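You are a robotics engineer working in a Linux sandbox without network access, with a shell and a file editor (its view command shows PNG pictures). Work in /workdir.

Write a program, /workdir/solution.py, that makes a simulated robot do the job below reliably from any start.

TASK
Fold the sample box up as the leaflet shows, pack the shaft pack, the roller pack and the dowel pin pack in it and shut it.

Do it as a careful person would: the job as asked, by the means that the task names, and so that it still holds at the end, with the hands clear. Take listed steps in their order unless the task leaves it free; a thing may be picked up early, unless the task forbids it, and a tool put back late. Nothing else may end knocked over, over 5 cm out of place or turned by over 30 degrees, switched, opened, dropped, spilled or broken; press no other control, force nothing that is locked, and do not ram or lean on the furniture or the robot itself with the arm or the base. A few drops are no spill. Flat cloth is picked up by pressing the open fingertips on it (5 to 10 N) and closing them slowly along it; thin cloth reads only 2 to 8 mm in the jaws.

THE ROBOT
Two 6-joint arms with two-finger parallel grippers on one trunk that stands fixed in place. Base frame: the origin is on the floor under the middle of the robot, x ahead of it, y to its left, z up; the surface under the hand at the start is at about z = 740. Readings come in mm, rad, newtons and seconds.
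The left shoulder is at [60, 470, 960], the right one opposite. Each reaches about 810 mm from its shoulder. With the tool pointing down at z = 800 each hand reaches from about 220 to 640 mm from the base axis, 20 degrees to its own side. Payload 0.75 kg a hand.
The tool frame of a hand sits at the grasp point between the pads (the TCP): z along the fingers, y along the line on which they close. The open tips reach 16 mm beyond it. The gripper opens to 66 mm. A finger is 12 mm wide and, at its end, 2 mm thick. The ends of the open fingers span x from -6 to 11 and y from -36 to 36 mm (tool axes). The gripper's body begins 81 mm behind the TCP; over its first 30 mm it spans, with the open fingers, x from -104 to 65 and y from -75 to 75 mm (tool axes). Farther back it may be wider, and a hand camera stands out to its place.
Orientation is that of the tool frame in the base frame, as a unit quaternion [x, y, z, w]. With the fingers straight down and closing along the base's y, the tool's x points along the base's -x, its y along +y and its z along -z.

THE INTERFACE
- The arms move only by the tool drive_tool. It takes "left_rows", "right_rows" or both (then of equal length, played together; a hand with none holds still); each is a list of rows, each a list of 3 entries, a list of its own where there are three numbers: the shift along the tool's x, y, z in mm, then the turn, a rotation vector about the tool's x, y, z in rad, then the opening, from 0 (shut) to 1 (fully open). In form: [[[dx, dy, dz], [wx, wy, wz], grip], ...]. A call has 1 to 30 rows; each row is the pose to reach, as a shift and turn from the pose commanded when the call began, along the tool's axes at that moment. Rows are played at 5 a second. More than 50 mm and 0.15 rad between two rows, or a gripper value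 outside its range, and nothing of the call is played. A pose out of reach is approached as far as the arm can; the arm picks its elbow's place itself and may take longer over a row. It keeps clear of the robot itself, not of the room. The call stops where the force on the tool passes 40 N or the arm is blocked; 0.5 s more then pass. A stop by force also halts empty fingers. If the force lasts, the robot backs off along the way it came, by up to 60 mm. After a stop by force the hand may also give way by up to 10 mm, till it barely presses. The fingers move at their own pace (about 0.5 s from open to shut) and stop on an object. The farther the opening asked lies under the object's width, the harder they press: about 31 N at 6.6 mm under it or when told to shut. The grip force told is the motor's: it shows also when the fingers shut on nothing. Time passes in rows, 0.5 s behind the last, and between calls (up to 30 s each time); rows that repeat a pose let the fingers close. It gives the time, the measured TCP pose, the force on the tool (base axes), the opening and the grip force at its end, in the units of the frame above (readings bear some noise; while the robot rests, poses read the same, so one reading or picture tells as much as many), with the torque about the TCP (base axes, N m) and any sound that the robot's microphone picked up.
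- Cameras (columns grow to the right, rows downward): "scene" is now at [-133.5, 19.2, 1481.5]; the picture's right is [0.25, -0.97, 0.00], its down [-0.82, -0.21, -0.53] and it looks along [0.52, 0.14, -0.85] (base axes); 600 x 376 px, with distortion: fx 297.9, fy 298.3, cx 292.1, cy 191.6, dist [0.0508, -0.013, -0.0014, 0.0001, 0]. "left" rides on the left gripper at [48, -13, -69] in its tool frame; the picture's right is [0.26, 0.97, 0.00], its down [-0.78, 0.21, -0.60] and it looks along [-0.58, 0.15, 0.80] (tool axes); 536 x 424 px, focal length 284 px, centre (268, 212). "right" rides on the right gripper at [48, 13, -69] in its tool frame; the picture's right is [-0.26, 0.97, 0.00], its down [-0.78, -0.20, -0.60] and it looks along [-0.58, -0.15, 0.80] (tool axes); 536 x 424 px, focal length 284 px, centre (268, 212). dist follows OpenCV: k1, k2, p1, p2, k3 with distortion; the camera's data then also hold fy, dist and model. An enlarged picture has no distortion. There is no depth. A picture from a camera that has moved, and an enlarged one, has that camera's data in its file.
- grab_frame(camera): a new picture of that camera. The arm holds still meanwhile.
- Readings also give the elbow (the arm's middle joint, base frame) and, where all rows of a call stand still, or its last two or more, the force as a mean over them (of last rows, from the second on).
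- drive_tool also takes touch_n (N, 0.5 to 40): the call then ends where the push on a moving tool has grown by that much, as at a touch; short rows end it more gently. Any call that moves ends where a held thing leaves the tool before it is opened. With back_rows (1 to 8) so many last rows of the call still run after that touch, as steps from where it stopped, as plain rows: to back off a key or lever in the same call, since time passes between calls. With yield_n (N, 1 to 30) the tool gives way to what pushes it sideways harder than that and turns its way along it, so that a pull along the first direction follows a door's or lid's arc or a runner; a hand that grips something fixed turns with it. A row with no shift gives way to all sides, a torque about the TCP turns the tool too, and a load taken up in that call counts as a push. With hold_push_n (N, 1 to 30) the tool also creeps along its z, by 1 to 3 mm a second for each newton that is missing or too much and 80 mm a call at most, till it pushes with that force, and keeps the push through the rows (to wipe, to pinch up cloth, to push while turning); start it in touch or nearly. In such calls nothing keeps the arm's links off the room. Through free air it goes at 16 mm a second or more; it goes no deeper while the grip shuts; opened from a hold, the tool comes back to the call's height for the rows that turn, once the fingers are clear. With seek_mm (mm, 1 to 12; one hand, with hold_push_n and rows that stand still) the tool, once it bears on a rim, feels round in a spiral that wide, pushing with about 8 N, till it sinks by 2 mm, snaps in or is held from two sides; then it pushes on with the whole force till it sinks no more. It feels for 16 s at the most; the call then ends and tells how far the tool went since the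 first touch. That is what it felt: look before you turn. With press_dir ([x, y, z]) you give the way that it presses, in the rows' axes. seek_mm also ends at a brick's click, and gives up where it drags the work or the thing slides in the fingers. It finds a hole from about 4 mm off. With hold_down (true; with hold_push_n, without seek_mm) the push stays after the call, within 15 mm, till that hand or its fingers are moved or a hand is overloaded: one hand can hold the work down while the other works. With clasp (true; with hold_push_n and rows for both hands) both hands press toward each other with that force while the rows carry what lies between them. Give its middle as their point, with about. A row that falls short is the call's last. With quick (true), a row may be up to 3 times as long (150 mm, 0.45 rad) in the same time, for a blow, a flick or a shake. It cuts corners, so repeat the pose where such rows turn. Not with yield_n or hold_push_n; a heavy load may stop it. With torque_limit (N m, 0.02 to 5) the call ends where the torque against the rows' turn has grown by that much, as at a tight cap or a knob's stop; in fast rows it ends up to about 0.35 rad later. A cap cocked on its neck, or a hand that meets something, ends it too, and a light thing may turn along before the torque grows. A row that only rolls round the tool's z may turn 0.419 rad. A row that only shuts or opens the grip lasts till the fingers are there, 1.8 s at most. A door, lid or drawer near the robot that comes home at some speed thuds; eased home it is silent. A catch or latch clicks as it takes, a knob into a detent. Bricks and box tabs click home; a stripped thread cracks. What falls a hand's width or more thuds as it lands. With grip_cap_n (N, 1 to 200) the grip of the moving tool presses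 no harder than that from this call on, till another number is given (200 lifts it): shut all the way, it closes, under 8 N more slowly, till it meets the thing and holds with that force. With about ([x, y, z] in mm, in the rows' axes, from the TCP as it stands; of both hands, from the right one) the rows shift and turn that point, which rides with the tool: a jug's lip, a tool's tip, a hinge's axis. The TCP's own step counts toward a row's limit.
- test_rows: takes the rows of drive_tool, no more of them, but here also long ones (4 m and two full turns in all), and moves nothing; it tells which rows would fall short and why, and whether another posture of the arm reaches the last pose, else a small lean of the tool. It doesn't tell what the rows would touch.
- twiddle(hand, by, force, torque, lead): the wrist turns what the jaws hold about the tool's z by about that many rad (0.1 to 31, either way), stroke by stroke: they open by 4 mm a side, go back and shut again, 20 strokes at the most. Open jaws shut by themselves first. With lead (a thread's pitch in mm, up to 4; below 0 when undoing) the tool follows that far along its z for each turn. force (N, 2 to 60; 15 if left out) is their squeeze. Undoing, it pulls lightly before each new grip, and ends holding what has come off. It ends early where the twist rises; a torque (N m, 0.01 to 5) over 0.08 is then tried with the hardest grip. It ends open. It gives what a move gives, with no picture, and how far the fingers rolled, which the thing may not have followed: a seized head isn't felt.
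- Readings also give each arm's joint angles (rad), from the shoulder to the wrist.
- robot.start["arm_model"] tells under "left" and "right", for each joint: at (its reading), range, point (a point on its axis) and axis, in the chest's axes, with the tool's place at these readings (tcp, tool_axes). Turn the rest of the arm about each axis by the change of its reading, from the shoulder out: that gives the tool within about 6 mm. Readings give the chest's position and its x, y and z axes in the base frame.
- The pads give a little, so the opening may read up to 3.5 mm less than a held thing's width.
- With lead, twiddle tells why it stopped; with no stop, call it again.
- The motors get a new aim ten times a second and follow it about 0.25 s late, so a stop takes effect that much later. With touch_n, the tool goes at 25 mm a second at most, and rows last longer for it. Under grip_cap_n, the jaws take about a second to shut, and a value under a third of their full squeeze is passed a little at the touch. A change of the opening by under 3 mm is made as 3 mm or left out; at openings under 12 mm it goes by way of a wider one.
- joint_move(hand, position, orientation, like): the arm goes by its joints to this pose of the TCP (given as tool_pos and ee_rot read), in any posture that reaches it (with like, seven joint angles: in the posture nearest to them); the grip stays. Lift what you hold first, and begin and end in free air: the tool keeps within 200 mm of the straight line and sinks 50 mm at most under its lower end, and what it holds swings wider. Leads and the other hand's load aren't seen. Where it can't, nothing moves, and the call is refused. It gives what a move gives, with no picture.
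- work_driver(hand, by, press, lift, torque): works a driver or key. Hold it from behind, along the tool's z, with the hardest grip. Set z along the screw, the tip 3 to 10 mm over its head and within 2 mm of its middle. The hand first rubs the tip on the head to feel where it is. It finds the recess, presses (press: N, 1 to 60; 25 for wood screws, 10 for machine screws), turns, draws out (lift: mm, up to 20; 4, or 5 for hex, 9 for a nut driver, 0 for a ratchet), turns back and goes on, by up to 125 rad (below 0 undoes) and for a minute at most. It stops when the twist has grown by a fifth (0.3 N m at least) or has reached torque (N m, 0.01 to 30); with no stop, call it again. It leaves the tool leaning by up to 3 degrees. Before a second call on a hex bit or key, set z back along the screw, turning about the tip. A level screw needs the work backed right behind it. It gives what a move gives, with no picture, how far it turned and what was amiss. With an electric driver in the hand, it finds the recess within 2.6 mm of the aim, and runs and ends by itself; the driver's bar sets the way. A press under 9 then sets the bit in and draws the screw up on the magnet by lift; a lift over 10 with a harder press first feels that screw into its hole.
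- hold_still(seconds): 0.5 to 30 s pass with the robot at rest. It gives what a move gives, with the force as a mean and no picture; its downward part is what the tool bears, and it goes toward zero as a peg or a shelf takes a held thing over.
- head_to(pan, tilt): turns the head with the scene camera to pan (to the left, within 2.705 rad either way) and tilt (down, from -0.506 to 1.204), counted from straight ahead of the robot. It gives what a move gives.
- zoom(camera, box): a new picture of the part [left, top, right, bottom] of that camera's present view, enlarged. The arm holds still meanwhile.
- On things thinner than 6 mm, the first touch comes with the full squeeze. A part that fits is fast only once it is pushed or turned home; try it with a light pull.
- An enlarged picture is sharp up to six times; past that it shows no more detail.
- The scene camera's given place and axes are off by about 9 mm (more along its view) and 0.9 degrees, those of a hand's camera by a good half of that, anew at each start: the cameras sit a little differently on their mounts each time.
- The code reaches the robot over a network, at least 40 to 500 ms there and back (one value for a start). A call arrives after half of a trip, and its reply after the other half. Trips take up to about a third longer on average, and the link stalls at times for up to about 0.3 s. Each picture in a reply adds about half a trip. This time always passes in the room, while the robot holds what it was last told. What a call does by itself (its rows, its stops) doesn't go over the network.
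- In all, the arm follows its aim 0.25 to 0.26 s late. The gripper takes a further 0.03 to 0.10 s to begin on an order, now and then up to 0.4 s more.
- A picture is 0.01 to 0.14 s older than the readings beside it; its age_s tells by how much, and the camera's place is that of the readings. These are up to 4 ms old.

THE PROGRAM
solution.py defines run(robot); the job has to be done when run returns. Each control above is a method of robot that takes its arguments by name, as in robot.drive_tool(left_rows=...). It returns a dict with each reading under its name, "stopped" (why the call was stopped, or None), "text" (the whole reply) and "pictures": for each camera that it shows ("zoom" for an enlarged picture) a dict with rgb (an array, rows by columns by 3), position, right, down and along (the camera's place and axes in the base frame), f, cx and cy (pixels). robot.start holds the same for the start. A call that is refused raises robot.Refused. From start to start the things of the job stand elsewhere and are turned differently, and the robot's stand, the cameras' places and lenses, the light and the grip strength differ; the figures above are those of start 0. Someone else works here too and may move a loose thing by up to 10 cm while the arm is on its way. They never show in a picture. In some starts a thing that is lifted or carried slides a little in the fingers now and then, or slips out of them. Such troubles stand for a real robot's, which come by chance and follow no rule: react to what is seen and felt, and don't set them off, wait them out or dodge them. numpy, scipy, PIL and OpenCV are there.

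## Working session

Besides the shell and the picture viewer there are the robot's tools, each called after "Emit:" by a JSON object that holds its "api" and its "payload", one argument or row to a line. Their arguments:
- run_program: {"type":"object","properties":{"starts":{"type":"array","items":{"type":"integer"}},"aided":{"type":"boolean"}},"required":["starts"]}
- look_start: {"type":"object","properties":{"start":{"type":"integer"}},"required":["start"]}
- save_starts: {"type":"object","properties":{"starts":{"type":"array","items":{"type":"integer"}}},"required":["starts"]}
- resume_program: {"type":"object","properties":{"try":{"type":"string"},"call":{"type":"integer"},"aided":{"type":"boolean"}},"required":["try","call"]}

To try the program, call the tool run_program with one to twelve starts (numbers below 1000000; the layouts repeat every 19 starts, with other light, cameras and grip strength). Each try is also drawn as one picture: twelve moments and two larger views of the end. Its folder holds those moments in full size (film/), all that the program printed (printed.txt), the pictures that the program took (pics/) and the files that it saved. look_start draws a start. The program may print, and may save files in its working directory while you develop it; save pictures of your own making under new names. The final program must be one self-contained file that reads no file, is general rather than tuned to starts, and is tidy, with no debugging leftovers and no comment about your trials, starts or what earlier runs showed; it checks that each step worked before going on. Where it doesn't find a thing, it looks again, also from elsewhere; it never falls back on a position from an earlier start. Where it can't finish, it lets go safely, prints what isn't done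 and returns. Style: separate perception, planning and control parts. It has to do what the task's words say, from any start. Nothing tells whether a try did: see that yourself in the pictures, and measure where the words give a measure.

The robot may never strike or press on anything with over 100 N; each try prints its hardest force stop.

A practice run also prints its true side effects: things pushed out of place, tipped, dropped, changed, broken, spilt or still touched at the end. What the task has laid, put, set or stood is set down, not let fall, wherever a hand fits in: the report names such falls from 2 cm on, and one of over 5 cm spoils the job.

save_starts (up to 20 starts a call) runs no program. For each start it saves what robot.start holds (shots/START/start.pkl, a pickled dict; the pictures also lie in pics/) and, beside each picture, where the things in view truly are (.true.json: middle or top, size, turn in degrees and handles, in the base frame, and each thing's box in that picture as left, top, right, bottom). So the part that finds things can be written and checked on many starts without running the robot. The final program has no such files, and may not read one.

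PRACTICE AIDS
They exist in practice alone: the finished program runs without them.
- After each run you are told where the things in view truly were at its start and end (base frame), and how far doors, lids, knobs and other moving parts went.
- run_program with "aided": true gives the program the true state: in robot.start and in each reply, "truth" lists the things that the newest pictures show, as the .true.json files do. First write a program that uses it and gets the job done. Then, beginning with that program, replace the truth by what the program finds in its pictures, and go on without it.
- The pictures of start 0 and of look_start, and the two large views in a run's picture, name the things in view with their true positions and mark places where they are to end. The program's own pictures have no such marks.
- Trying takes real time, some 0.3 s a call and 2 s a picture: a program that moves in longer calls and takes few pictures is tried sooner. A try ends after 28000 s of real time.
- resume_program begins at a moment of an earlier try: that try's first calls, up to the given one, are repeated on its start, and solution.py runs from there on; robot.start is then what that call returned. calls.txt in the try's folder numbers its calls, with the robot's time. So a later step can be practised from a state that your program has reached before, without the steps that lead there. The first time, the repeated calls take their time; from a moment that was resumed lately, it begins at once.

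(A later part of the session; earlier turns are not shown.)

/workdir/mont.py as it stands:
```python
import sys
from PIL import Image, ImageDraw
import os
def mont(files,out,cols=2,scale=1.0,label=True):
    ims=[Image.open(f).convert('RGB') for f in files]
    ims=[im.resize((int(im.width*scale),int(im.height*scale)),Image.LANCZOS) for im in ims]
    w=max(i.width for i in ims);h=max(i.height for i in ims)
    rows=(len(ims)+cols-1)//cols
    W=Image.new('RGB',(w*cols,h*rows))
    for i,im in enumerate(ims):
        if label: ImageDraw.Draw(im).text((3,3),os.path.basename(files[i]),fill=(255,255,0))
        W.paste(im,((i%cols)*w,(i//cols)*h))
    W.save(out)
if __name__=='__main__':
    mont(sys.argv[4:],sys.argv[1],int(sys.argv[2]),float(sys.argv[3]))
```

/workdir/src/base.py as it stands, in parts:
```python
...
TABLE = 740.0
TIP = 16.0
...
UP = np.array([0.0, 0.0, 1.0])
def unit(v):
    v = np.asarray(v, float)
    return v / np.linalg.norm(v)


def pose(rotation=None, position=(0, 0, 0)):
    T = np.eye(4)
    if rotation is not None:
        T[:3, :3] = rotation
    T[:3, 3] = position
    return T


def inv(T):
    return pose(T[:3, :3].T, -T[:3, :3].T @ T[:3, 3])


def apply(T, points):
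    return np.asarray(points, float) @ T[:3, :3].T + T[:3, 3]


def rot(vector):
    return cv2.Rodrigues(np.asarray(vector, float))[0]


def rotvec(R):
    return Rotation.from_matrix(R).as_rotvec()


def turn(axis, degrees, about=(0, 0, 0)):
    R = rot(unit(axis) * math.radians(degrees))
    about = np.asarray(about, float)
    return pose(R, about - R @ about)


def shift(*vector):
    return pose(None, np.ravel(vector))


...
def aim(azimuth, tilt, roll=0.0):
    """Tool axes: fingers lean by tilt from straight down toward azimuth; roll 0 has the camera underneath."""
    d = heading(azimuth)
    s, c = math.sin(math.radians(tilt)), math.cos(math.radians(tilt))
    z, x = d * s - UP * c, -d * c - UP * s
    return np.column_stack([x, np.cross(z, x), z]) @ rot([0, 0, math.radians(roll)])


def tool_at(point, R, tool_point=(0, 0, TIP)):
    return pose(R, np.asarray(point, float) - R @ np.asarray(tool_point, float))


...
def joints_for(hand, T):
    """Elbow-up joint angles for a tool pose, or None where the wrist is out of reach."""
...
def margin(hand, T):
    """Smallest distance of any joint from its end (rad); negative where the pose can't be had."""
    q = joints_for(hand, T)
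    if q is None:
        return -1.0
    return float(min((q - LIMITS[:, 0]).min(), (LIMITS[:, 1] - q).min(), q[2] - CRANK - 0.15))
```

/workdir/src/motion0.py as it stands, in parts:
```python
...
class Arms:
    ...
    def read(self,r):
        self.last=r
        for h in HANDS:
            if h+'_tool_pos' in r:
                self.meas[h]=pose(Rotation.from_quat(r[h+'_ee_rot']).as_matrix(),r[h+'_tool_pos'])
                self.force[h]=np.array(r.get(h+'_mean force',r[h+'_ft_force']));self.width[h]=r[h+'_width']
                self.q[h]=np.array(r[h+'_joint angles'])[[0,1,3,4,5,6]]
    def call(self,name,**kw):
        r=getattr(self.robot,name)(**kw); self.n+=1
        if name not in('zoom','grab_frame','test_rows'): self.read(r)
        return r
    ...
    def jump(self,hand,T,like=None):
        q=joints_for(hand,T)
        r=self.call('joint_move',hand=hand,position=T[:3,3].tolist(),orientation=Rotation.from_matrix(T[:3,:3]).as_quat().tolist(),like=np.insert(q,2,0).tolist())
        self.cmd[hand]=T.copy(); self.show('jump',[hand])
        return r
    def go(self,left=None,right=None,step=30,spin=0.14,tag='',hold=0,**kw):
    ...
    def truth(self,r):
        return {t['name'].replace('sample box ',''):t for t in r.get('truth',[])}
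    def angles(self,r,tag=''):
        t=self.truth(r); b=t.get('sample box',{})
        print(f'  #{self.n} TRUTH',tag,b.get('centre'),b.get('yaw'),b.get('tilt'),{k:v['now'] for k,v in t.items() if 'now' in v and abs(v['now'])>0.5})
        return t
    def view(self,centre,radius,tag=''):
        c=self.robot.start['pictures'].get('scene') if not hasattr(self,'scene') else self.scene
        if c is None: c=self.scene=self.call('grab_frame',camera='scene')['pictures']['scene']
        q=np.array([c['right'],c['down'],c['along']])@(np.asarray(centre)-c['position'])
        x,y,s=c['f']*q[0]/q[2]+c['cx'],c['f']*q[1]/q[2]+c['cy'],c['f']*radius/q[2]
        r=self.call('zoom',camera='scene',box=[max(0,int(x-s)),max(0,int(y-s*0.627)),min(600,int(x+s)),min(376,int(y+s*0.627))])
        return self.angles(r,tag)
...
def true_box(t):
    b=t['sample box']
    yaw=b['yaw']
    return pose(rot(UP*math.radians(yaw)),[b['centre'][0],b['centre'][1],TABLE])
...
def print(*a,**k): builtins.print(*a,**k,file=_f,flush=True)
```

View /tmp/a.png

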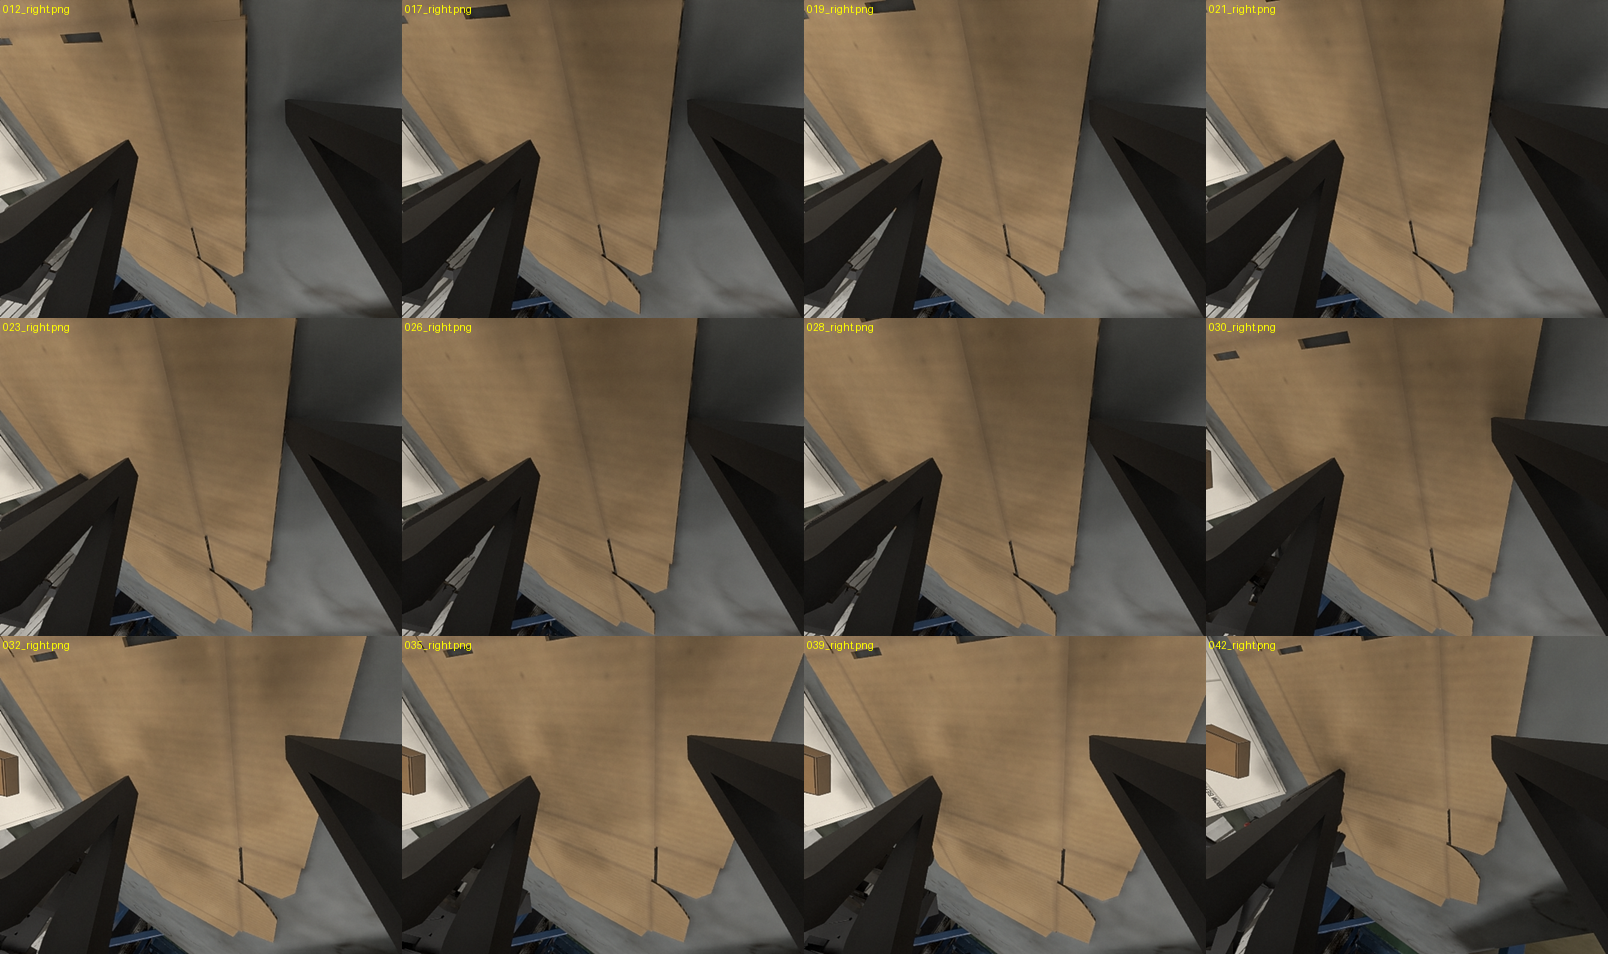

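```bash
cd /workdir
cat > src/model.py <<'E'


CARD = 3.0
HALF_U, HALF_V, WALL = 96.5, 81.5, 53.0


class Panel:
    """A flat piece of the blank: outline (u, v) with a flag for each cut edge, and its crease."""

    def __init__(self, parent, crease, axis, outline, cut, mirror=(1, 1)):
        m = np.array(mirror, float)
        self.parent, self.outline, self.cut = parent, np.array(outline, float) * m, cut
        self.crease = np.append(np.array(crease, float) * m, CARD / 2)
        self.axis = np.append(np.array(axis, float) * m[::-1], 0.0)
        edges = np.roll(self.outline, -1, 0) - self.outline
        normals = np.column_stack([edges[:, 1], -edges[:, 0]]) / np.linalg.norm(edges, axis=1)[:, None]
        self.normals = normals * np.sign(normals[0] @ (self.outline[0] - self.outline.mean(0)))
        self.offsets = (self.normals * self.outline).sum(1)


def strip(u0, u1, v0, v1):
    return [(-u0, v0), (u0, v0), (u1, v1), (-u1, v1)]


def make_panels():
    panels = {
        "base": Panel(None, (0, 0), (1, 0), strip(96.5, 96.5, -81.5, 81.5), "...."),
        "front": Panel("base", (0, -81.5), (-1, 0), strip(98, 98, -81.5, -134.5), ".c.c"),
        "top": Panel("front", (0, -134.5), (-1, 0), strip(93.5, 93.5, -134.5, -141.5), ".c.c"),
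        "inner": Panel("top", (0, -141.5), (-1, 0), [(-93.4, -141.5), (93.4, -141.5), (91, -192), (71, -192), (35, -192),
                                                    (-35, -192), (-71, -192), (-91, -192)], ".cc.c.cc"),
        "back": Panel("base", (0, 81.5), (1, 0), strip(96.5, 96.5, 81.5, 134.5), ".c.c"),
        "lid": Panel("back", (0, 134.5), (1, 0), strip(92.3, 92.3, 134.5, 287.5), "...."),
        "flap": Panel("lid", (0, 287.5), (1, 0), strip(87, 75.5, 287.5, 332.5), ".ccc"),
    }
    ear = [(99.7, 78.5), (147.6, 78.5), (147.6, 119), (138, 138.2), (99.7, 138.2)]
    wing = [(92.3, 141.7), (100.7, 143), (109, 148.2), (119.2, 158.6), (137, 190.5), (137, 263.6), (92.3, 280.8)]
    for tag, s in (("R", 1), ("L", -1)):
        panels["side" + tag] = Panel("base", (96.5, 0), (0, -1), [(96.5, -78.5), (149.5, -78.5), (149.5, 78.5), (96.5, 78.5)], ".c..", (s, 1))
        panels["earB" + tag] = Panel("side" + tag, (0, 78.5), (1, 0), ear, ".cccc", (s, 1))
        panels["earF" + tag] = Panel("side" + tag, (0, 78.5), (1, 0), ear, ".cccc", (s, -1))
        panels["wing" + tag] = Panel("lid", (92.3, 0), (0, -1), wing, "cccccc.", (s, 1))
        panels["tab" + tag] = Panel("inner", (0, -192), (-1, 0), [(35.6, -192), (70.6, -192), (69, -195), (37.2, -195)], "..c.", (s, 1))
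    return panels


PANELS = make_panels()
SLOTS = [((s * 34.8, v), (s * 71.5, v), (0, n)) for s in (1, -1) for v, n in ((-72.5, -1), (-77.0, 1))] + \
        [((s * u, -73.7), (s * u, -75.8), (s * n, 0)) for s in (1, -1) for u, n in ((34.8, 1), (71.5, -1))]


def fold(angles):
    """Pose of every panel in the box frame for the given crease angles (degrees, 0 is flat)."""
    frames = {}
    for name, p in PANELS.items():
        T = np.eye(4) if p.parent is None else frames[p.parent]
        frames[name] = T @ turn(p.axis, angles[name], p.crease) if angles.get(name) else T
    return frames


def rim_samples(spacing=5.0):
    """Points along the cut edges: panel names, places (u, v), directions along the edge and outward normals."""
    names, rows = [], []
    lines = [("base", np.array(a), np.array(b), np.array(n, float)) for a, b, n in SLOTS]
    for name, p in PANELS.items():
        lines += [(name, p.outline[i], p.outline[(i + 1) % len(p.outline)], p.normals[i]) for i, c in enumerate(p.cut) if c == "c"]
    for name, a, b, normal in lines:
        count = max(1, round(np.linalg.norm(b - a) / spacing))
        for t in (np.arange(count) + 0.5) / count:
            names.append(name)
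            rows.append([a + t * (b - a), unit(b - a), normal])
    rows = np.pad(np.array(rows), ((0, 0), (0, 0), (0, 1)))
    return np.array(names), rows[:, 0], rows[:, 1], rows[:, 2]


RIM_PANEL, RIM_POINT, RIM_ALONG, RIM_OUT = rim_samples()
RIM_INDEX = np.array([list(PANELS).index(n) for n in RIM_PANEL])


def hidden_by_card(eye, points, owners, frames):
    hidden = np.zeros(len(points), bool)
    for name, p in PANELS.items():
        back = inv(frames[name])
        e, q = apply(back, eye), apply(back, points)
        for level in (0.2, CARD - 0.2):
            t = (level - e[2]) / np.where(np.abs(q[:, 2] - e[2]) < 1e-6, 1e-6, q[:, 2] - e[2])
            hit = e[:2] + t[:, None] * (q[:, :2] - e[:2])
            inside = (hit @ p.normals.T < p.offsets + 0.3).all(1)
            hidden |= inside & (t > 0) & (t < 0.998) & (owners != name)
    return hidden
E
cat > exp.py <<'E'
def run(robot):
    A=Arms(robot); t=A.truth(robot.start); B=true_box(t)
    rng=np.random.default_rng(1); data=[]
    A.jump('left',tool_at([330,450,950],aim(0,0)))
    A.jump('right',tool_at([400,-50,950],aim(0,85,0) if 0 else aim(90,80,0)))
    for roll,g in ((0,1),(0,0),(-90,1),(-45,1)):
        A.go(right=[(tool_at([400,30,950],aim(90,80,roll)),g)],hold=3); A.view([400,-40,960],150); data.append(('shape',A.n,dict(A.last)))
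    for h in ('right','left'):
        o='left' if h=='right' else 'right'
        A.jump(o,tool_at([330,450 if o=='left' else -400,950],aim(0,0)))
        k=0
        while k<22:
            az0=55 if h=='right' else -45
            R=aim(az0+rng.uniform(-70,70),rng.uniform(-20,40),rng.uniform(-110,110))
            look=R@np.array([-0.58,0,0.8])
            if look[2]>-0.45: continue
            tgt=apply(B,[rng.uniform(-100,100),rng.uniform(-130,200),0])
            cam=tgt-look*rng.uniform(150,260)/-look[2]
            T=tool_at(cam,R,(48,0,-69))
            if margin(h,T)<0.08 or T[2,3]<800 or T[0,3]<300 or T[0,3]>520 or abs(joints_for(h,T)[3])>1.3: continue
            if (T[:3,3]-200*T[:3,2])[0]<250: continue
            try: A.jump(h,T)
            except robot.Refused as e: print('refused',e); continue
            A.go(**{h:[(T@shift(*rng.uniform(-10,10,3)),1)]},hold=2)
            r=dict(A.last); p=A.call('grab_frame',camera=h)['pictures'][h]
            data.append((h,A.cmd[h].copy(),r,p)); k+=1
    pickle.dump(data,open('data.pkl','wb'))
E
cat src/base.py src/motion0.py exp.py > solution.py
```

```text
(no output)
```

Emit:
{"api": "run_program", "payload": {
  "starts": [14,7],
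  "aided": true
}}

```text
start 14: the program ran to its end; ended at 158 s after 144 calls; force stops 0; side effects: none; picture: runs/009_start14/film.png
truly, at the start (base frame, mm): sample box middle [381.0, 134.0, 741.0], turned 1.0 degrees; shaft pack middle [302.0, -165.0, 752.0], turned -91.0 degrees; sample box inside top [381.0, 136.0, 743.0], turned 1.0 degrees; roller pack middle [577.0, -126.0, 754.0], turned -45.0 degrees; dowel pin pack middle [434.0, -125.0, 750.0], turned -151.0 degrees; sample box left side middle [258.0, 133.0, 741.0], turned to 0.0 degrees (shut 90.0, open 0.0); sample box front wall middle [382.0, 26.0, 741.0], turned to -0.0 degrees (shut 90.0, open 0.0); sample box back wall middle [380.0, 243.0, 741.0], turned to -0.0 degrees (shut 90.0, open 0.0); sample box left front ear middle [259.0, 26.0, 741.0], turned to -0.0 degrees (shut 90.0, open 0.0); sample box left back ear middle [257.0, 241.0, 741.0], turned to 0.0 degrees (shut 90.0, open 0.0); sample box wall top middle [382.0, -4.0, 741.0], turned to -0.0 degrees (shut 90.0, open 0.0); sample box inner wall middle [383.0, -33.0, 741.0], turned to -0.0 degrees (shut 90.0, open 0.0); sample box right side middle [504.0, 136.0, 741.0], turned to 0.0 degrees (shut 90.0, open 0.0); sample box right front ear middle [505.0, 28.0, 741.0], turned to -0.0 degrees (shut 90.0, open 0.0); sample box right back ear middle [503.0, 243.0, 741.0], turned to 0.0 degrees (shut 90.0, open 0.0); sample box lid middle [379.0, 346.0, 741.0], turned to 0.0 degrees (shut 90.0, open 0.0)
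truly, at the end (base frame, mm): sample box middle [381.0, 134.0, 741.0], turned 1.0 degrees; shaft pack middle [302.0, -165.0, 752.0], turned -91.0 degrees; sample box inside top [381.0, 136.0, 743.0], turned 1.0 degrees; roller pack middle [577.0, -126.0, 754.0], turned -45.0 degrees; dowel pin pack middle [434.0, -125.0, 750.0], turned -151.0 degrees; sample box right lid wing middle [491.0, 350.0, 741.0], turned to 0.0 degrees (shut 90.0, open 0.0); sample box lid flap middle [378.0, 444.0, 741.0], turned to 0.0 degrees (shut 90.0, open 0.0); sample box lid middle [379.0, 346.0, 741.0], turned to 0.0 degrees (shut 90.0, open 0.0); sample box right back ear middle [503.0, 243.0, 741.0], turned to 0.0 degrees (shut 90.0, open 0.0); sample box back wall middle [380.0, 243.0, 741.0], turned to -0.0 degrees (shut 90.0, open 0.0); sample box left lid wing middle [266.0, 348.0, 741.0], turned to 0.0 degrees (shut 90.0, open 0.0); sample box right side middle [504.0, 136.0, 741.0], turned to 0.0 degrees (shut 90.0, open 0.0); sample box left back ear middle [257.0, 241.0, 741.0], turned to 0.0 degrees (shut 90.0, open 0.0); leaflet middle [753.0, 206.0, 873.0], turned -81.0 degrees; sample box left side middle [258.0, 133.0, 741.0], turned to 0.0 degrees (shut 90.0, open 0.0); sample box right front ear middle [505.0, 28.0, 741.0], turned to -0.0 degrees (shut 90.0, open 0.0)
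truly, parts that move: sample box left side turns from 90 (shut) to 0 (open) degrees: 0 at the start, 0 to 0 on the way, 0 at the end; sample box front wall turns from 90 (shut) to 0 (open) degrees: -0 at the start, -0 to -0 on the way, -0 at the end; sample box back wall turns from 90 (shut) to 0 (open) degrees: -0 at the start, -0 to -0 on the way, -0 at the end; sample box left front ear turns from 90 (shut) to 0 (open) degrees: -0 at the start, -0 to -0 on the way, -0 at the end; sample box left back ear turns from 90 (shut) to 0 (open) degrees: 0 at the start, 0 to 0 on the way, 0 at the end; sample box wall top turns from 90 (shut) to 0 (open) degrees: -0 at the start, -0 to -0 on the way, -0 at the end; sample box inner wall turns from 90 (shut) to 0 (open) degrees: -0 at the start, -0 to -0 on the way, -0 at the end; sample box right side turns from 90 (shut) to 0 (open) degrees: 0 at the start, 0 to 0 on the way, 0 at the end

start 7: the program ran to its end; ended at 191 s after 144 calls; force stops 0; side effects: none; picture: runs/009_start7/film.png
truly, at the start (base frame, mm): sample box middle [375.0, 147.0, 741.0], turned 2.0 degrees; shaft pack middle [523.0, -166.0, 752.0], turned -11.0 degrees; sample box inside top [375.0, 149.0, 743.0], turned 2.0 degrees; roller pack middle [375.0, -222.0, 754.0], turned -45.0 degrees; dowel pin pack middle [537.0, -327.0, 750.0], turned 166.0 degrees; sample box left side middle [252.0, 143.0, 741.0], turned to 0.0 degrees (shut 90.0, open 0.0); sample box front wall middle [379.0, 39.0, 741.0], turned to -0.0 degrees (shut 90.0, open 0.0); sample box back wall middle [372.0, 255.0, 741.0], turned to -0.0 degrees (shut 90.0, open 0.0); sample box left front ear middle [256.0, 36.0, 741.0], turned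 to -0.0 degrees (shut 90.0, open 0.0); sample box left back ear middle [249.0, 251.0, 741.0], turned to 0.0 degrees (shut 90.0, open 0.0); sample box wall top middle [379.0, 9.0, 741.0], turned to -0.0 degrees (shut 90.0, open 0.0); sample box inner wall middle [380.0, -20.0, 741.0], turned to -0.0 degrees (shut 90.0, open 0.0); sample box right side middle [498.0, 151.0, 741.0], turned to 0.0 degrees (shut 90.0, open 0.0); sample box right front ear middle [501.0, 43.0, 741.0], turned to -0.0 degrees (shut 90.0, open 0.0); sample box right back ear middle [495.0, 258.0, 741.0], turned to 0.0 degrees (shut 90.0, open 0.0); sample box lid middle [369.0, 358.0, 741.0], turned to 0.0 degrees (shut 90.0, open 0.0)
truly, at the end (base frame, mm): sample box middle [375.0, 147.0, 741.0], turned 2.0 degrees; shaft pack middle [523.0, -166.0, 752.0], turned -11.0 degrees; sample box inside top [375.0, 149.0, 743.0], turned 2.0 degrees; roller pack middle [375.0, -222.0, 754.0], turned -45.0 degrees; dowel pin pack middle [537.0, -327.0, 750.0], turned 166.0 degrees; sample box right side middle [498.0, 151.0, 741.0], turned to 0.0 degrees (shut 90.0, open 0.0); sample box right back ear middle [495.0, 258.0, 741.0], turned to 0.0 degrees (shut 90.0, open 0.0); sample box back wall middle [372.0, 255.0, 741.0], turned to -0.0 degrees (shut 90.0, open 0.0); sample box right front ear middle [501.0, 43.0, 741.0], turned to -0.0 degrees (shut 90.0, open 0.0); sample box front wall middle [379.0, 39.0, 741.0], turned to -0.0 degrees (shut 90.0, open 0.0); sample box right lid wing middle [481.0, 365.0, 741.0], turned to 0.0 degrees (shut 90.0, open 0.0); sample box lid middle [369.0, 358.0, 741.0], turned to 0.0 degrees (shut 90.0, open 0.0); sample box wall top middle [379.0, 9.0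, 741.0], turned to -0.0 degrees (shut 90.0, open 0.0); sample box left side middle [252.0, 143.0, 741.0], turned to 0.0 degrees (shut 90.0, open 0.0); sample box left back ear middle [249.0, 251.0, 741.0], turned to 0.0 degrees (shut 90.0, open 0.0); sample box inner wall middle [380.0, -20.0, 741.0], turned to -0.0 degrees (shut 90.0, open 0.0)
truly, parts that move: sample box left side turns from 90 (shut) to 0 (open) degrees: 0 at the start, 0 to 0 on the way, 0 at the end; sample box front wall turns from 90 (shut) to 0 (open) degrees: -0 at the start, -0 to -0 on the way, -0 at the end; sample box back wall turns from 90 (shut) to 0 (open) degrees: -0 at the start, -0 to -0 on the way, -0 at the end; sample box left front ear turns from 90 (shut) to 0 (open) degrees: -0 at the start, -0 to -0 on the way, -0 at the end; sample box left back ear turns from 90 (shut) to 0 (open) degrees: 0 at the start, 0 to 0 on the way, 0 at the end; sample box wall top turns from 90 (shut) to 0 (open) degrees: -0 at the start, -0 to -0 on the way, -0 at the end; sample box inner wall turns from 90 (shut) to 0 (open) degrees: -0 at the start, -0 to -0 on the way, -0 at the end; sample box right side turns from 90 (shut) to 0 (open) degrees: 0 at the start, 0 to 0 on the way, 0 at the end
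```

```bash
cd /workdir; grep -c refused runs/009*/log.txt; grep -h -E "refused|SHORT" runs/009*/log.txt | head -5; python3 mont.py /tmp/a.png 2 1.3 runs/009*/pics/*zoom.png
```

```text
runs/009_start14/log.txt:0
runs/009_start7/log.txt:0
SHORT [('right hand out of reach, approached as far as the arm can', 'row 7 (row 7: joint 6 at its end (1 is at the shoulder); short by 2.0 mm and 0.14 rad)')]
SHORT [('right hand out of reach, approached as far as the arm can', 'row 1 (row 1: joint 6 at its end (1 is at the shoulder); short by 4.0 mm and 0.035 rad)')]
SHORT [('right hand out of reach, approached as far as the arm can', 'row 7 (row 7: joint 6 at its end (1 is at the shoulder); short by 2.0 mm and 0.157 rad)')]
```

View /tmp/a.png

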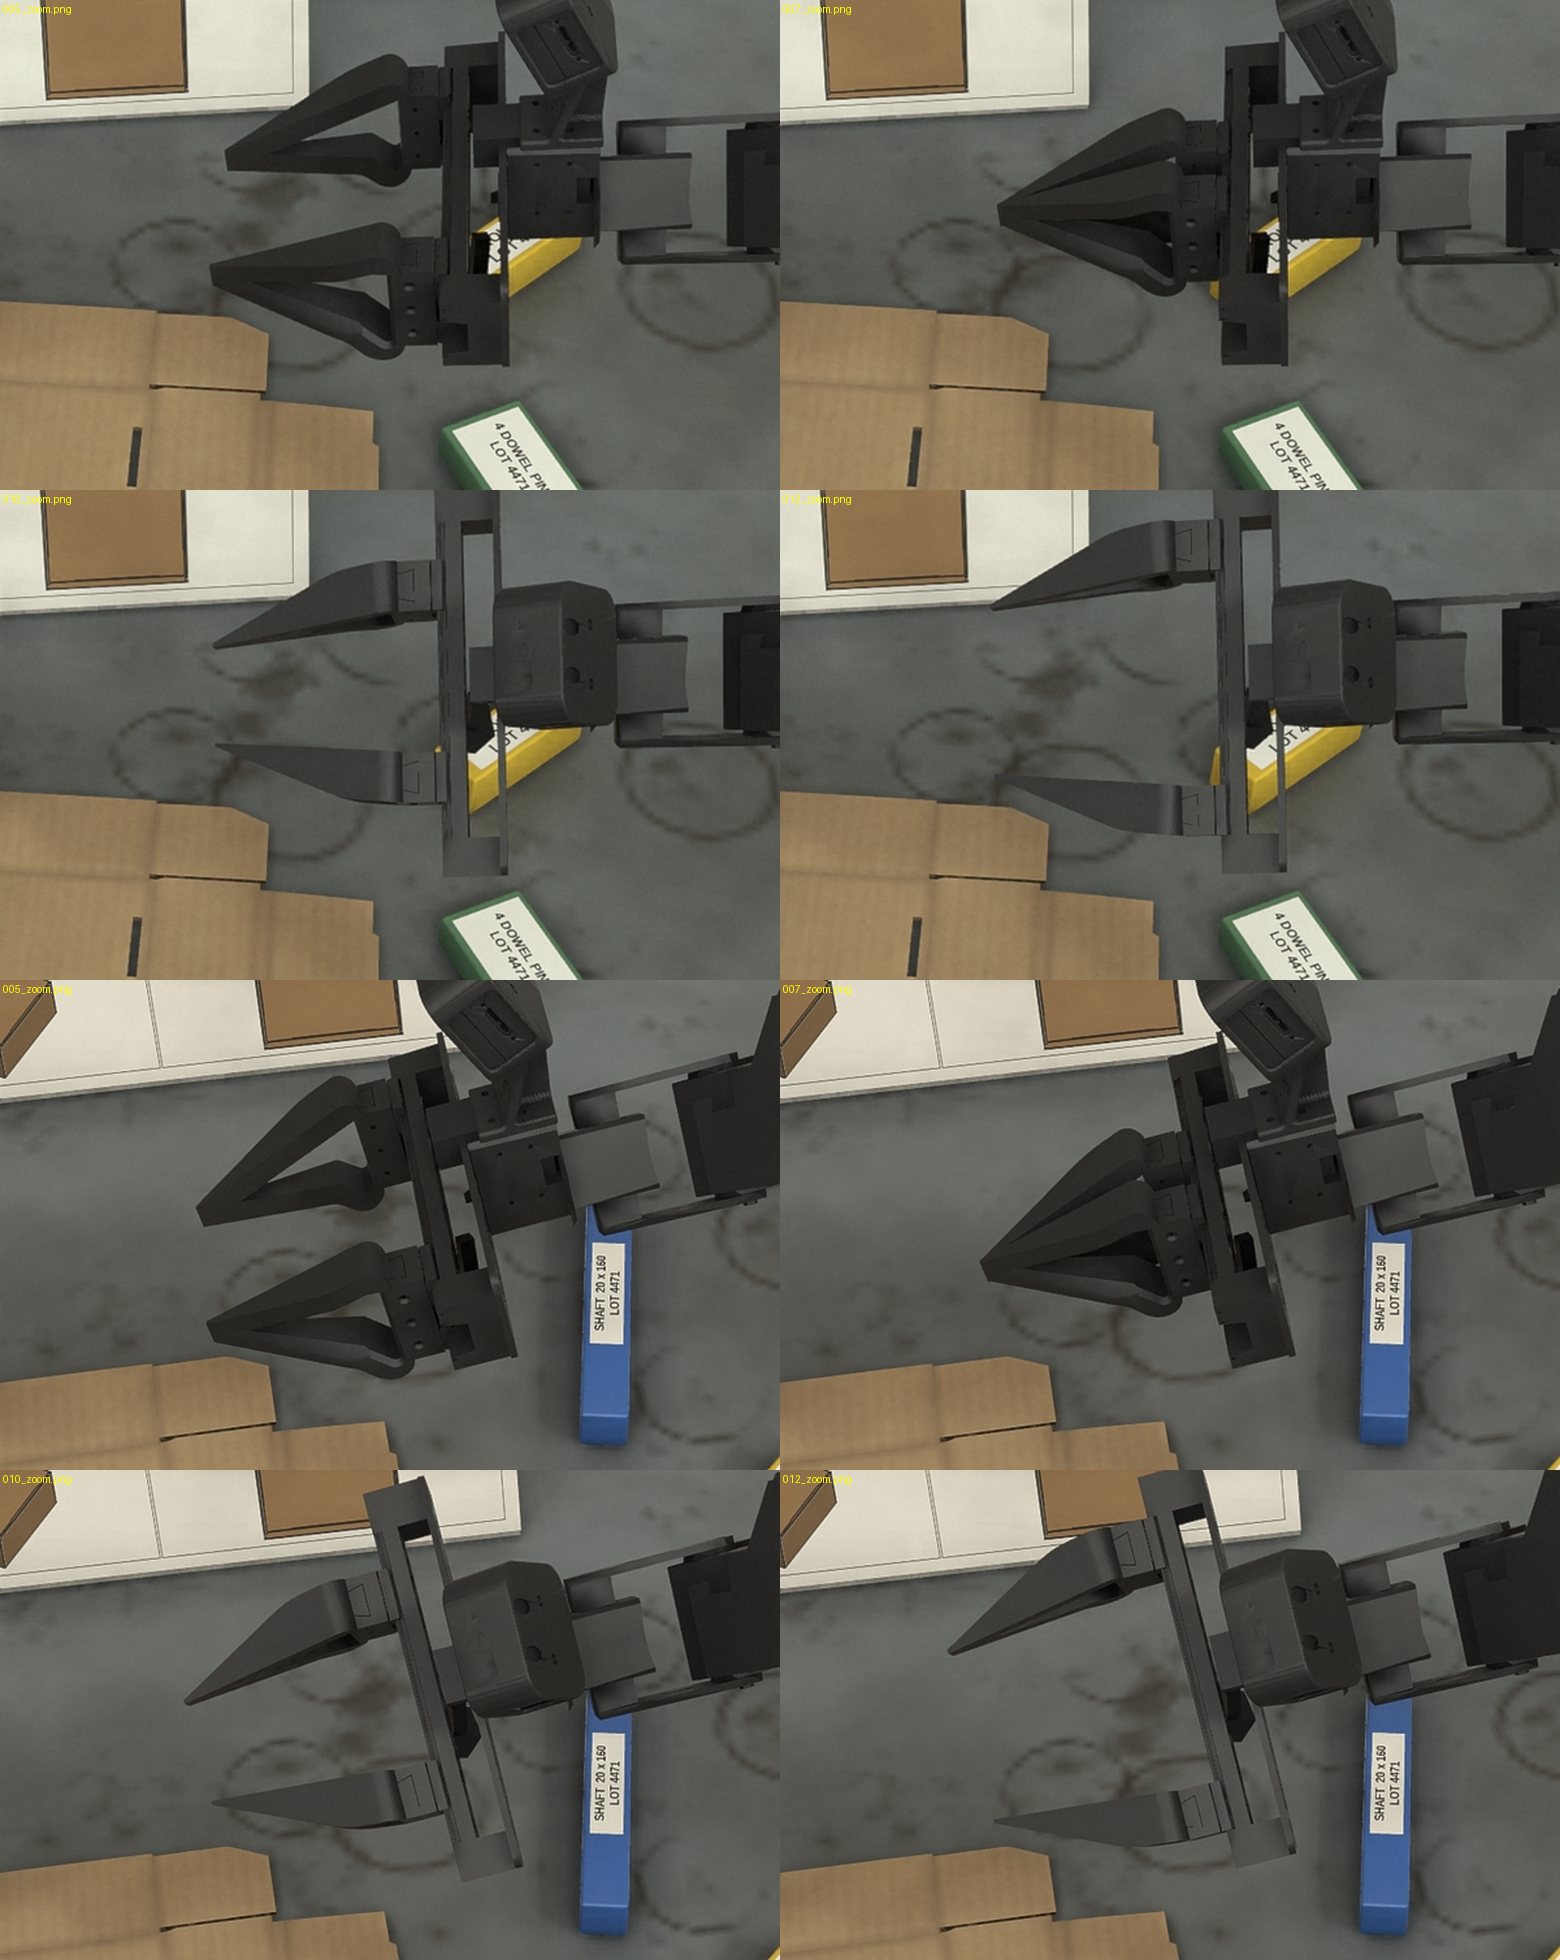

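```bash
cd /workdir
cat > src/vision0.py <<'E'


class Camera:
    """A picture with its lens and its pose (camera frame: x right, y down, z along the view)."""

    def __init__(self, picture):
        self.rgb = picture["rgb"]
        axes = np.column_stack([picture["right"], picture["down"], picture["along"]])
        self.T = pose(Rotation.from_matrix(axes).as_matrix(), picture["position"])
        self.f = np.array([picture["f"], picture.get("fy", picture["f"])])
        self.c = np.array([picture["cx"], picture["cy"]])
        self.dist = picture.get("dist")
        self.size = np.array(self.rgb.shape[1::-1])
        smooth = cv2.GaussianBlur(self.rgb.astype(np.float32), (0, 0), 0.7)
        self.brown = smooth[..., 0] - smooth[..., 2]
        self.blocked = np.zeros(self.rgb.shape[:2], np.uint8)

    def pixels(self, q):
        """Pixels of points given in the camera frame."""
        n = q[..., :2] / np.maximum(q[..., 2:], 1.0)
        if self.dist is not None:
            k1, k2, p1, p2, k3 = self.dist
            x, y = n[..., 0], n[..., 1]
            r2 = np.minimum(x * x + y * y, 2.5)
            g = 1 + k1 * r2 + k2 * r2 ** 2 + k3 * r2 ** 3
            n = np.stack([x * g + 2 * p1 * x * y + p2 * (r2 + 2 * x * x), y * g + p1 * (r2 + 2 * y * y) + 2 * p2 * x * y], -1)
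        return n * self.f + self.c - 0.5

    def project(self, points, T=None):
        return self.pixels(apply(inv(self.T if T is None else T), points))

    def block(self, q, grow):
        """Marks the outline of a convex body (corners in the camera frame) as hiding what lies behind it."""
        q = np.asarray(q, float)
        near = 8.0
        front, rear = q[q[:, 2] >= near], q[q[:, 2] < near]
        if not len(front):
            return
        cuts = [a + (b - a) * (a[2] - near) / (a[2] - b[2]) for a in front for b in rear]
        hull = cv2.convexHull(np.clip(self.pixels(np.vstack([front] + cuts)), -2e4, 2e4).astype(np.int32))
        cv2.fillConvexPoly(self.blocked, hull, 1)
        cv2.polylines(self.blocked, [hull], True, 1, 2 * int(grow) + 1)


def sample(image, px):
    px = np.asarray(px, np.float32)
    return cv2.remap(image, px[..., 0], px[..., 1], cv2.INTER_LINEAR, borderMode=cv2.BORDER_REPLICATE)


def finger_corners(side, opening):
    rings = ((16, -5, 7, 0, 2), (-39, -23, 25, 4, 27), (-56, -30, 31, 6, 30), (-81, -24, 24, 6, 30))
    return np.array([(x, side * (opening / 2 + y), z) for z, x0, x1, y0, y1 in rings for x in (x0, x1) for y in (y0, y1)], float)


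def cuboid(x0, x1, y0, y1, z0, z1):
    return np.array([(x, y, z) for x in (x0, x1) for y in (y0, y1) for z in (z0, z1)], float)


HAND_BODY = [cuboid(-22, 22, -80, 80, -111, -81), cuboid(-30, 30, -28, 28, -215, -111), cuboid(-108, -25, -24, 24, -152, -92),
             cuboid(30, 66, -28, 28, -95, -55)]


def delta(x):
    return pose(rot(x[3:6]), x[:3])


def edge_strength(brown, px, normal, reach, width):
    """How much the card's colour ends at each offset along the normals: rows of values from 0 to 1."""
    offsets = np.arange(-reach - width, reach + width + 0.01, 0.5)
    along = normal[:, ::-1] * [1, -1]
    spots = px[:, None] + offsets[None, :, None] * normal[:, None]
    profile = sum(sample(brown, spots + k * along[:, None]) for k in (-1.5, 0, 1.5)) / 3
    n = int(2 * width)
    total = np.cumsum(np.pad(profile, ((0, 0), (1, 0))), 1)
    means = (total[:, n:] - total[:, :-n]) / n
    inside, outside = means[:, :-n - 1], means[:, n + 1:]
    return offsets[n:-n], np.clip((inside - outside) / (np.abs(inside) + 14), 0, 1) * np.clip(inside / 18, 0, 1)


def visible_rim(cam, T, frames):
    """The rim samples that the camera (at T in the box frame) sees: their indices and places on the flat blank."""
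    F = np.array(list(frames.values()))[RIM_INDEX]
    eye = T[:3, 3]
    middle = np.einsum("nij,nj->ni", F[:, :3, :3], RIM_POINT + [0, 0, CARD / 2]) + F[:, :3, 3]
    view = eye - middle
    facing = (view * F[:, :3, 2]).sum(1) / np.linalg.norm(view, axis=1)
    flat = RIM_POINT + np.outer(facing > 0, [0, 0, CARD])
    points = np.einsum("nij,nj->ni", F[:, :3, :3], flat) + F[:, :3, 3]
    q = apply(inv(T), points)
    px = cam.pixels(q)
    ok = (np.abs(facing) > 0.12) & (q[:, 2] > 25) & (px > 3).all(1) & (px < cam.size - 4).all(1)
    index = np.flatnonzero(ok)
    index = index[cam.blocked[px[index, 1].astype(int), px[index, 0].astype(int)] == 0]
    index = index[~hidden_by_card(eye, points[index], RIM_PANEL[index], frames)]
    return index, flat[index]


def rim_pixels(cam, T, frames, index, flat):
    F = np.array(list(frames.values()))[RIM_INDEX[index]]
    return cam.project(np.einsum("nij,nj->ni", F[:, :3, :3], flat) + F[:, :3, 3], T)


def fit_rim(cams, state, spread, scales=(8, 4, 2, 1.3, 1.0, 1.0), seed=0):
    """Fits parameters x (prior: zero, with this spread) so that the model's rim meets the card's edges in the pictures.

    state(x) gives the cameras' poses in the box frame and the crease angles."""
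    spread = np.asarray(spread, float)
    x = np.zeros(len(spread))
    rng = np.random.default_rng(seed)
    for stage, scale in enumerate((None,) + tuple(scales)):
        poses, angles = state(x)
        frames = fold(angles)
        nudged = []
        for k in range(len(x)):
            p, a = state(x + np.eye(len(x))[k] * spread[k] * 0.01)
            nudged.append((p, frames if a == angles else fold(a)))
        parts = []
        for i, cam in enumerate(cams):
            index, flat = visible_rim(cam, poses[i], frames)
            if len(index) < 4:
                continue
            px = rim_pixels(cam, poses[i], frames, index, flat)
            along = rim_pixels(cam, poses[i], frames, index, flat + RIM_ALONG[index]) - px
            out = rim_pixels(cam, poses[i], frames, index, flat + RIM_OUT[index]) - px
            length = np.linalg.norm(along, axis=1, keepdims=True) + 1e-9
            normal = along[:, ::-1] * [1, -1] / length
            normal *= np.sign((normal * out).sum(1, keepdims=True))
            J = np.column_stack([((rim_pixels(cam, p[i], f, index, flat) - px) * normal).sum(1) / 0.01 for p, f in nudged])
            parts.append((cam, px, normal, J, np.minimum(length[:, 0] * 5 / 4, 1.0), index))
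        if not parts:
            return dict(x=x, sigma=spread, score=0.0, count=0, panels={})
        J = np.vstack([p[3] for p in parts])
        share = np.concatenate([p[4] for p in parts])
        reach = math.ceil(3 * scale) if scale else int(np.clip(2.5 * np.percentile(np.linalg.norm(J, axis=1), 80), 12, 70))
        found = [edge_strength(p[0].brown, p[1], p[2], reach, 1.5 if scale and scale < 3 else 2.5) for p in parts]
        offsets, strength = found[0][0], np.vstack([f[1] for f in found])
        z = x / spread
        if scale is None:
            x = search_rim(J, share, offsets, strength, rng) * spread
            continue
        step = np.zeros(len(x))
        for _ in range(5):
            p = strength ** 3 * np.exp(-0.5 * ((offsets - (J @ step)[:, None]) / scale) ** 2)
            mass = p.sum(1)
            target = (p * offsets).sum(1) / (mass + 1e-9)
            w = share * mass / (mass + 0.05) / (scale ** 2 * 2.0)
            H = J.T @ (J * w[:, None]) + np.eye(len(x))
            step = np.linalg.solve(H, J.T @ (w * target) - z)
        x = x + step * spread
    hit = share * (mass / (mass + 0.05))
    owners = RIM_PANEL[np.concatenate([p[5] for p in parts])]
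    return dict(x=x, cov=np.linalg.inv(H) * np.outer(spread, spread), sigma=np.sqrt(np.diag(np.linalg.inv(H))) * spread,
                score=hit.sum() / share.sum(), count=hit.sum(),
                panels={n: (hit[owners == n].sum(), share[owners == n].sum()) for n in set(owners)})


def search_rim(J, share, offsets, strength, rng):
    """Evolves random guesses (in units of the prior's spread) toward the best overall match."""
    size = J.shape[1]
    guesses = np.vstack([np.zeros(size), rng.normal(size=(1500, size))])
    rows = np.arange(len(J))
    for blur in (12, 8, 5, 3, 2):
        kernel = np.exp(-0.5 * (np.arange(-4 * blur, 4 * blur + 1) / (2.0 * blur)) ** 2)
        wide = np.pad(strength, ((0, 0), (4 * blur, 4 * blur)))
        field = np.max([wide[:, k:k + len(offsets)] * w for k, w in list(enumerate(kernel))[::max(1, blur // 3)]], 0)
        field[:, [0, -1]] = 0
        columns = np.clip(np.round((guesses @ J.T - offsets[0]) * 2).astype(int), 0, len(offsets) - 1)
        merit = np.minimum(field, 0.5)[rows, columns] @ share - 0.25 * (guesses ** 2).sum(1)
        best = guesses[np.argsort(-merit)[:40]]
        width = np.linalg.cholesky(np.linalg.inv(J.T @ J / len(J) / (0.7 * blur) ** 2 * size / 2 + 4 * np.eye(size)))
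        guesses = np.vstack([best, best[rng.integers(0, 40, 900) * rng.integers(0, 41, 900) // 40] + rng.normal(size=(900, size)) @ width.T])
    return best[0]
E
cat > devdraw.py <<'E'
def draw_fit(cam,T,angles,name=None,up=1):
    im=cv2.resize(cam.rgb,None,fx=up,fy=up,interpolation=cv2.INTER_CUBIC).copy()
    fr=fold(angles); idx,flat=visible_rim(cam,T,fr)
    for p in rim_pixels(cam,T,fr,idx,flat): cv2.circle(im,tuple(np.round((p+0.5)*up-0.5).astype(int).tolist()),1,(0,255,0),-1)
    cs,_=cv2.findContours(cv2.resize(cam.blocked,None,fx=up,fy=up),cv2.RETR_LIST,cv2.CHAIN_APPROX_SIMPLE); cv2.drawContours(im,cs,-1,(255,0,0),1)
    if name: cv2.imwrite(name,im[:,:,::-1])
    return im
def tile(ims,name,cols=3,scale=1):
    h=max(i.shape[0] for i in ims);w=max(i.shape[1] for i in ims)
    ims=[np.pad(i,((0,h-i.shape[0]),(0,w-i.shape[1]),(0,0))) for i in ims]
    while len(ims)%cols: ims.append(0*ims[0])
    W=np.vstack([np.hstack(ims[i:i+cols]) for i in range(0,len(ims),cols)])
    cv2.imwrite(name,cv2.resize(W,None,fx=scale,fy=scale,interpolation=cv2.INTER_AREA)[:,:,::-1])
E
cat > t1.py <<'E'
import pickle,time,sys
for f in ('src/base.py','src/model.py','src/vision0.py','devdraw.py'): exec(open(f).read())
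np.set_printoptions(suppress=True,linewidth=200,precision=1)
for s,(bx,by,yaw) in ((14,(381,134.3,0.55)),(7,(375.3,147.2,1.75))):
    B=pose(rot(UP*math.radians(yaw)),[bx,by,TABLE])
    data=pickle.load(open(f'runs/009_start{s}/data.pkl','rb'));ims=[];out=[]
    for d in data:
        if d[0]=='shape': continue
        h,cmd,r,p=d
        cam=Camera(p); M=pose(Rotation.from_quat(r[h+'_ee_rot']).as_matrix(),r[h+'_tool_pos'])
        mount=inv(M)@cam.T
        for sd in (1,-1): cam.block(apply(inv(mount),finger_corners(sd,r[h+'_width'])),4)
        T0=inv(B)@cam.T
        t=time.time()
        f=fit_rim([cam],lambda x:([T0@delta(x)],{}),[8,8,8,.05,.05,.05])
        T=T0@delta(f['x']); true=B@T@inv(mount)
        e=apply(true,[0,0,TIP])-apply(M,[0,0,TIP]); a=np.degrees(rotvec(M[:3,:3].T@true[:3,:3]))
        if s==14 and len(out)%3==0: print(h[0],'%.2f %3d'%(f['score'],f['count']),e,a,f['sigma'][:3],np.degrees(f['sigma'][3:]),'%.2fs'%(time.time()-t))
        ims.append(draw_fit(cam,T,{})); out.append((h,cmd,M,np.array(r[h+'_joint angles'])[[0,1,3,4,5,6]],B@T,mount,f,r))
    print(np.round([o[6]['score'] for o in out],2).tolist())
    pickle.dump(out,open(f'cal{s}.pkl','wb'))
    if s==14: tile(ims[::4][:9],'/tmp/a.png',3)
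E
python3 t1.py
```

```text
r 0.56  98 [ 6.4 -7.5  4.6] [ 0.1 -0.6  3.9] [1.  1.1 1.9] [0.2 0.2 0.2] 0.12s
r 0.70 138 [-4.8 -7.9  5.8] [-2.   1.3  2.7] [0.9 1.  0.3] [0.2 0.2 0.1] 0.04s
r 0.60 140 [ 3.5 -6.5  5.8] [-1.3 -1.6  2.3] [1.1 0.6 0.5] [0.1 0.2 0.1] 0.05s
r 0.71 183 [-0.3 -9.3  6.8] [-2.3  0.2  2.3] [0.5 0.5 0.2] [0.1 0.1 0.1] 0.06s
r 0.69 125 [-1.3 -9.2  3.3] [-1.5  0.4  3.8] [0.7 0.7 0.2] [0.1 0.1 0.2] 0.05s
r 0.60 143 [-2.1 -5.5  6.2] [-2.2  0.1  2.7] [1.  1.2 0.6] [0.2 0.1 0.1] 0.07s
r 0.76 127 [ 7.3 -9.6  4.5] [-1.2 -0.5  3.6] [1.2 0.9 0.3] [0.1 0.2 0.1] 0.04s
r 0.71 137 [-0.2 -8.   4.4] [-1.6 -0.4  3.4] [0.8 0.3 0.4] [0.1 0.1 0.1] 0.05s
l 0.49  89 [-3.  -1.5 -6.5] [ 2.  -1.4 -1.2] [1.1 0.9 1.8] [0.2 0.2 0.2] 0.05s
l 0.63 132 [ 0.5  4.7 -7.3] [ 2.3  1.  -1.1] [0.9 0.4 0.2] [0.1 0.2 0.1] 0.05s
l 0.55 125 [ 3.8  5.7 -3.5] [-0.9  1.4 -0.7] [0.5 0.6 0.2] [0.1 0.1 0.1] 0.05s
l 0.67  93 [ 3.2  7.2 -4.5] [-1.4 -0.4 -0.7] [1.2 1.  1. ] [0.2 0.2 0.2] 0.04s
l 0.67  55 [ 0.9  4.  -2.2] [ 1.   2.4 -0.4] [1.4 3.1 1.9] [1.1 0.4 0.1] 0.02s
l 0.67  77 [ 0.9  4.5 -6.7] [ 2.7  0.1 -1.1] [1.2 1.2 1.7] [0.4 0.3 0.2] 0.03s
l 0.58 119 [-0.5 -5.5 -9. ] [ 2.3 -1.  -1.1] [1.2 0.5 0.3] [0.1 0.2 0.1] 0.06s
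[0.56, 0.72, 0.53, 0.7, 0.6, 0.64, 0.6, 0.58, 0.6, 0.71, 0.59, 0.6, 0.69, 0.63, 0.63, 0.6, 0.72, 0.67, 0.76, 0.65, 0.73, 0.71, 0.76, 0.34, 0.49, 0.7, 0.55, 0.63, 0.59, 0.65, 0.55, 0.73, 0.55, 0.67, 0.66, 0.63, 0.67, 0.55, 0.55, 0.67, 0.53, 0.57, 0.58, 0.56]
[0.6, 0.72, 0.65, 0.64, 0.55, 0.61, 0.59, 0.74, 0.59, 0.6, 0.73, 0.6, 0.6, 0.62, 0.74, 0.67, 0.76, 0.64, 0.77, 0.72, 0.74, 0.74, 0.53, 0.75, 0.56, 0.68, 0.68, 0.64, 0.65, 0.52, 0.67, 0.49, 0.56, 0.53, 0.55, 0.52, 0.6, 0.58, 0.5, 0.58, 0.63, 0.54, 0.56, 0.54]
```

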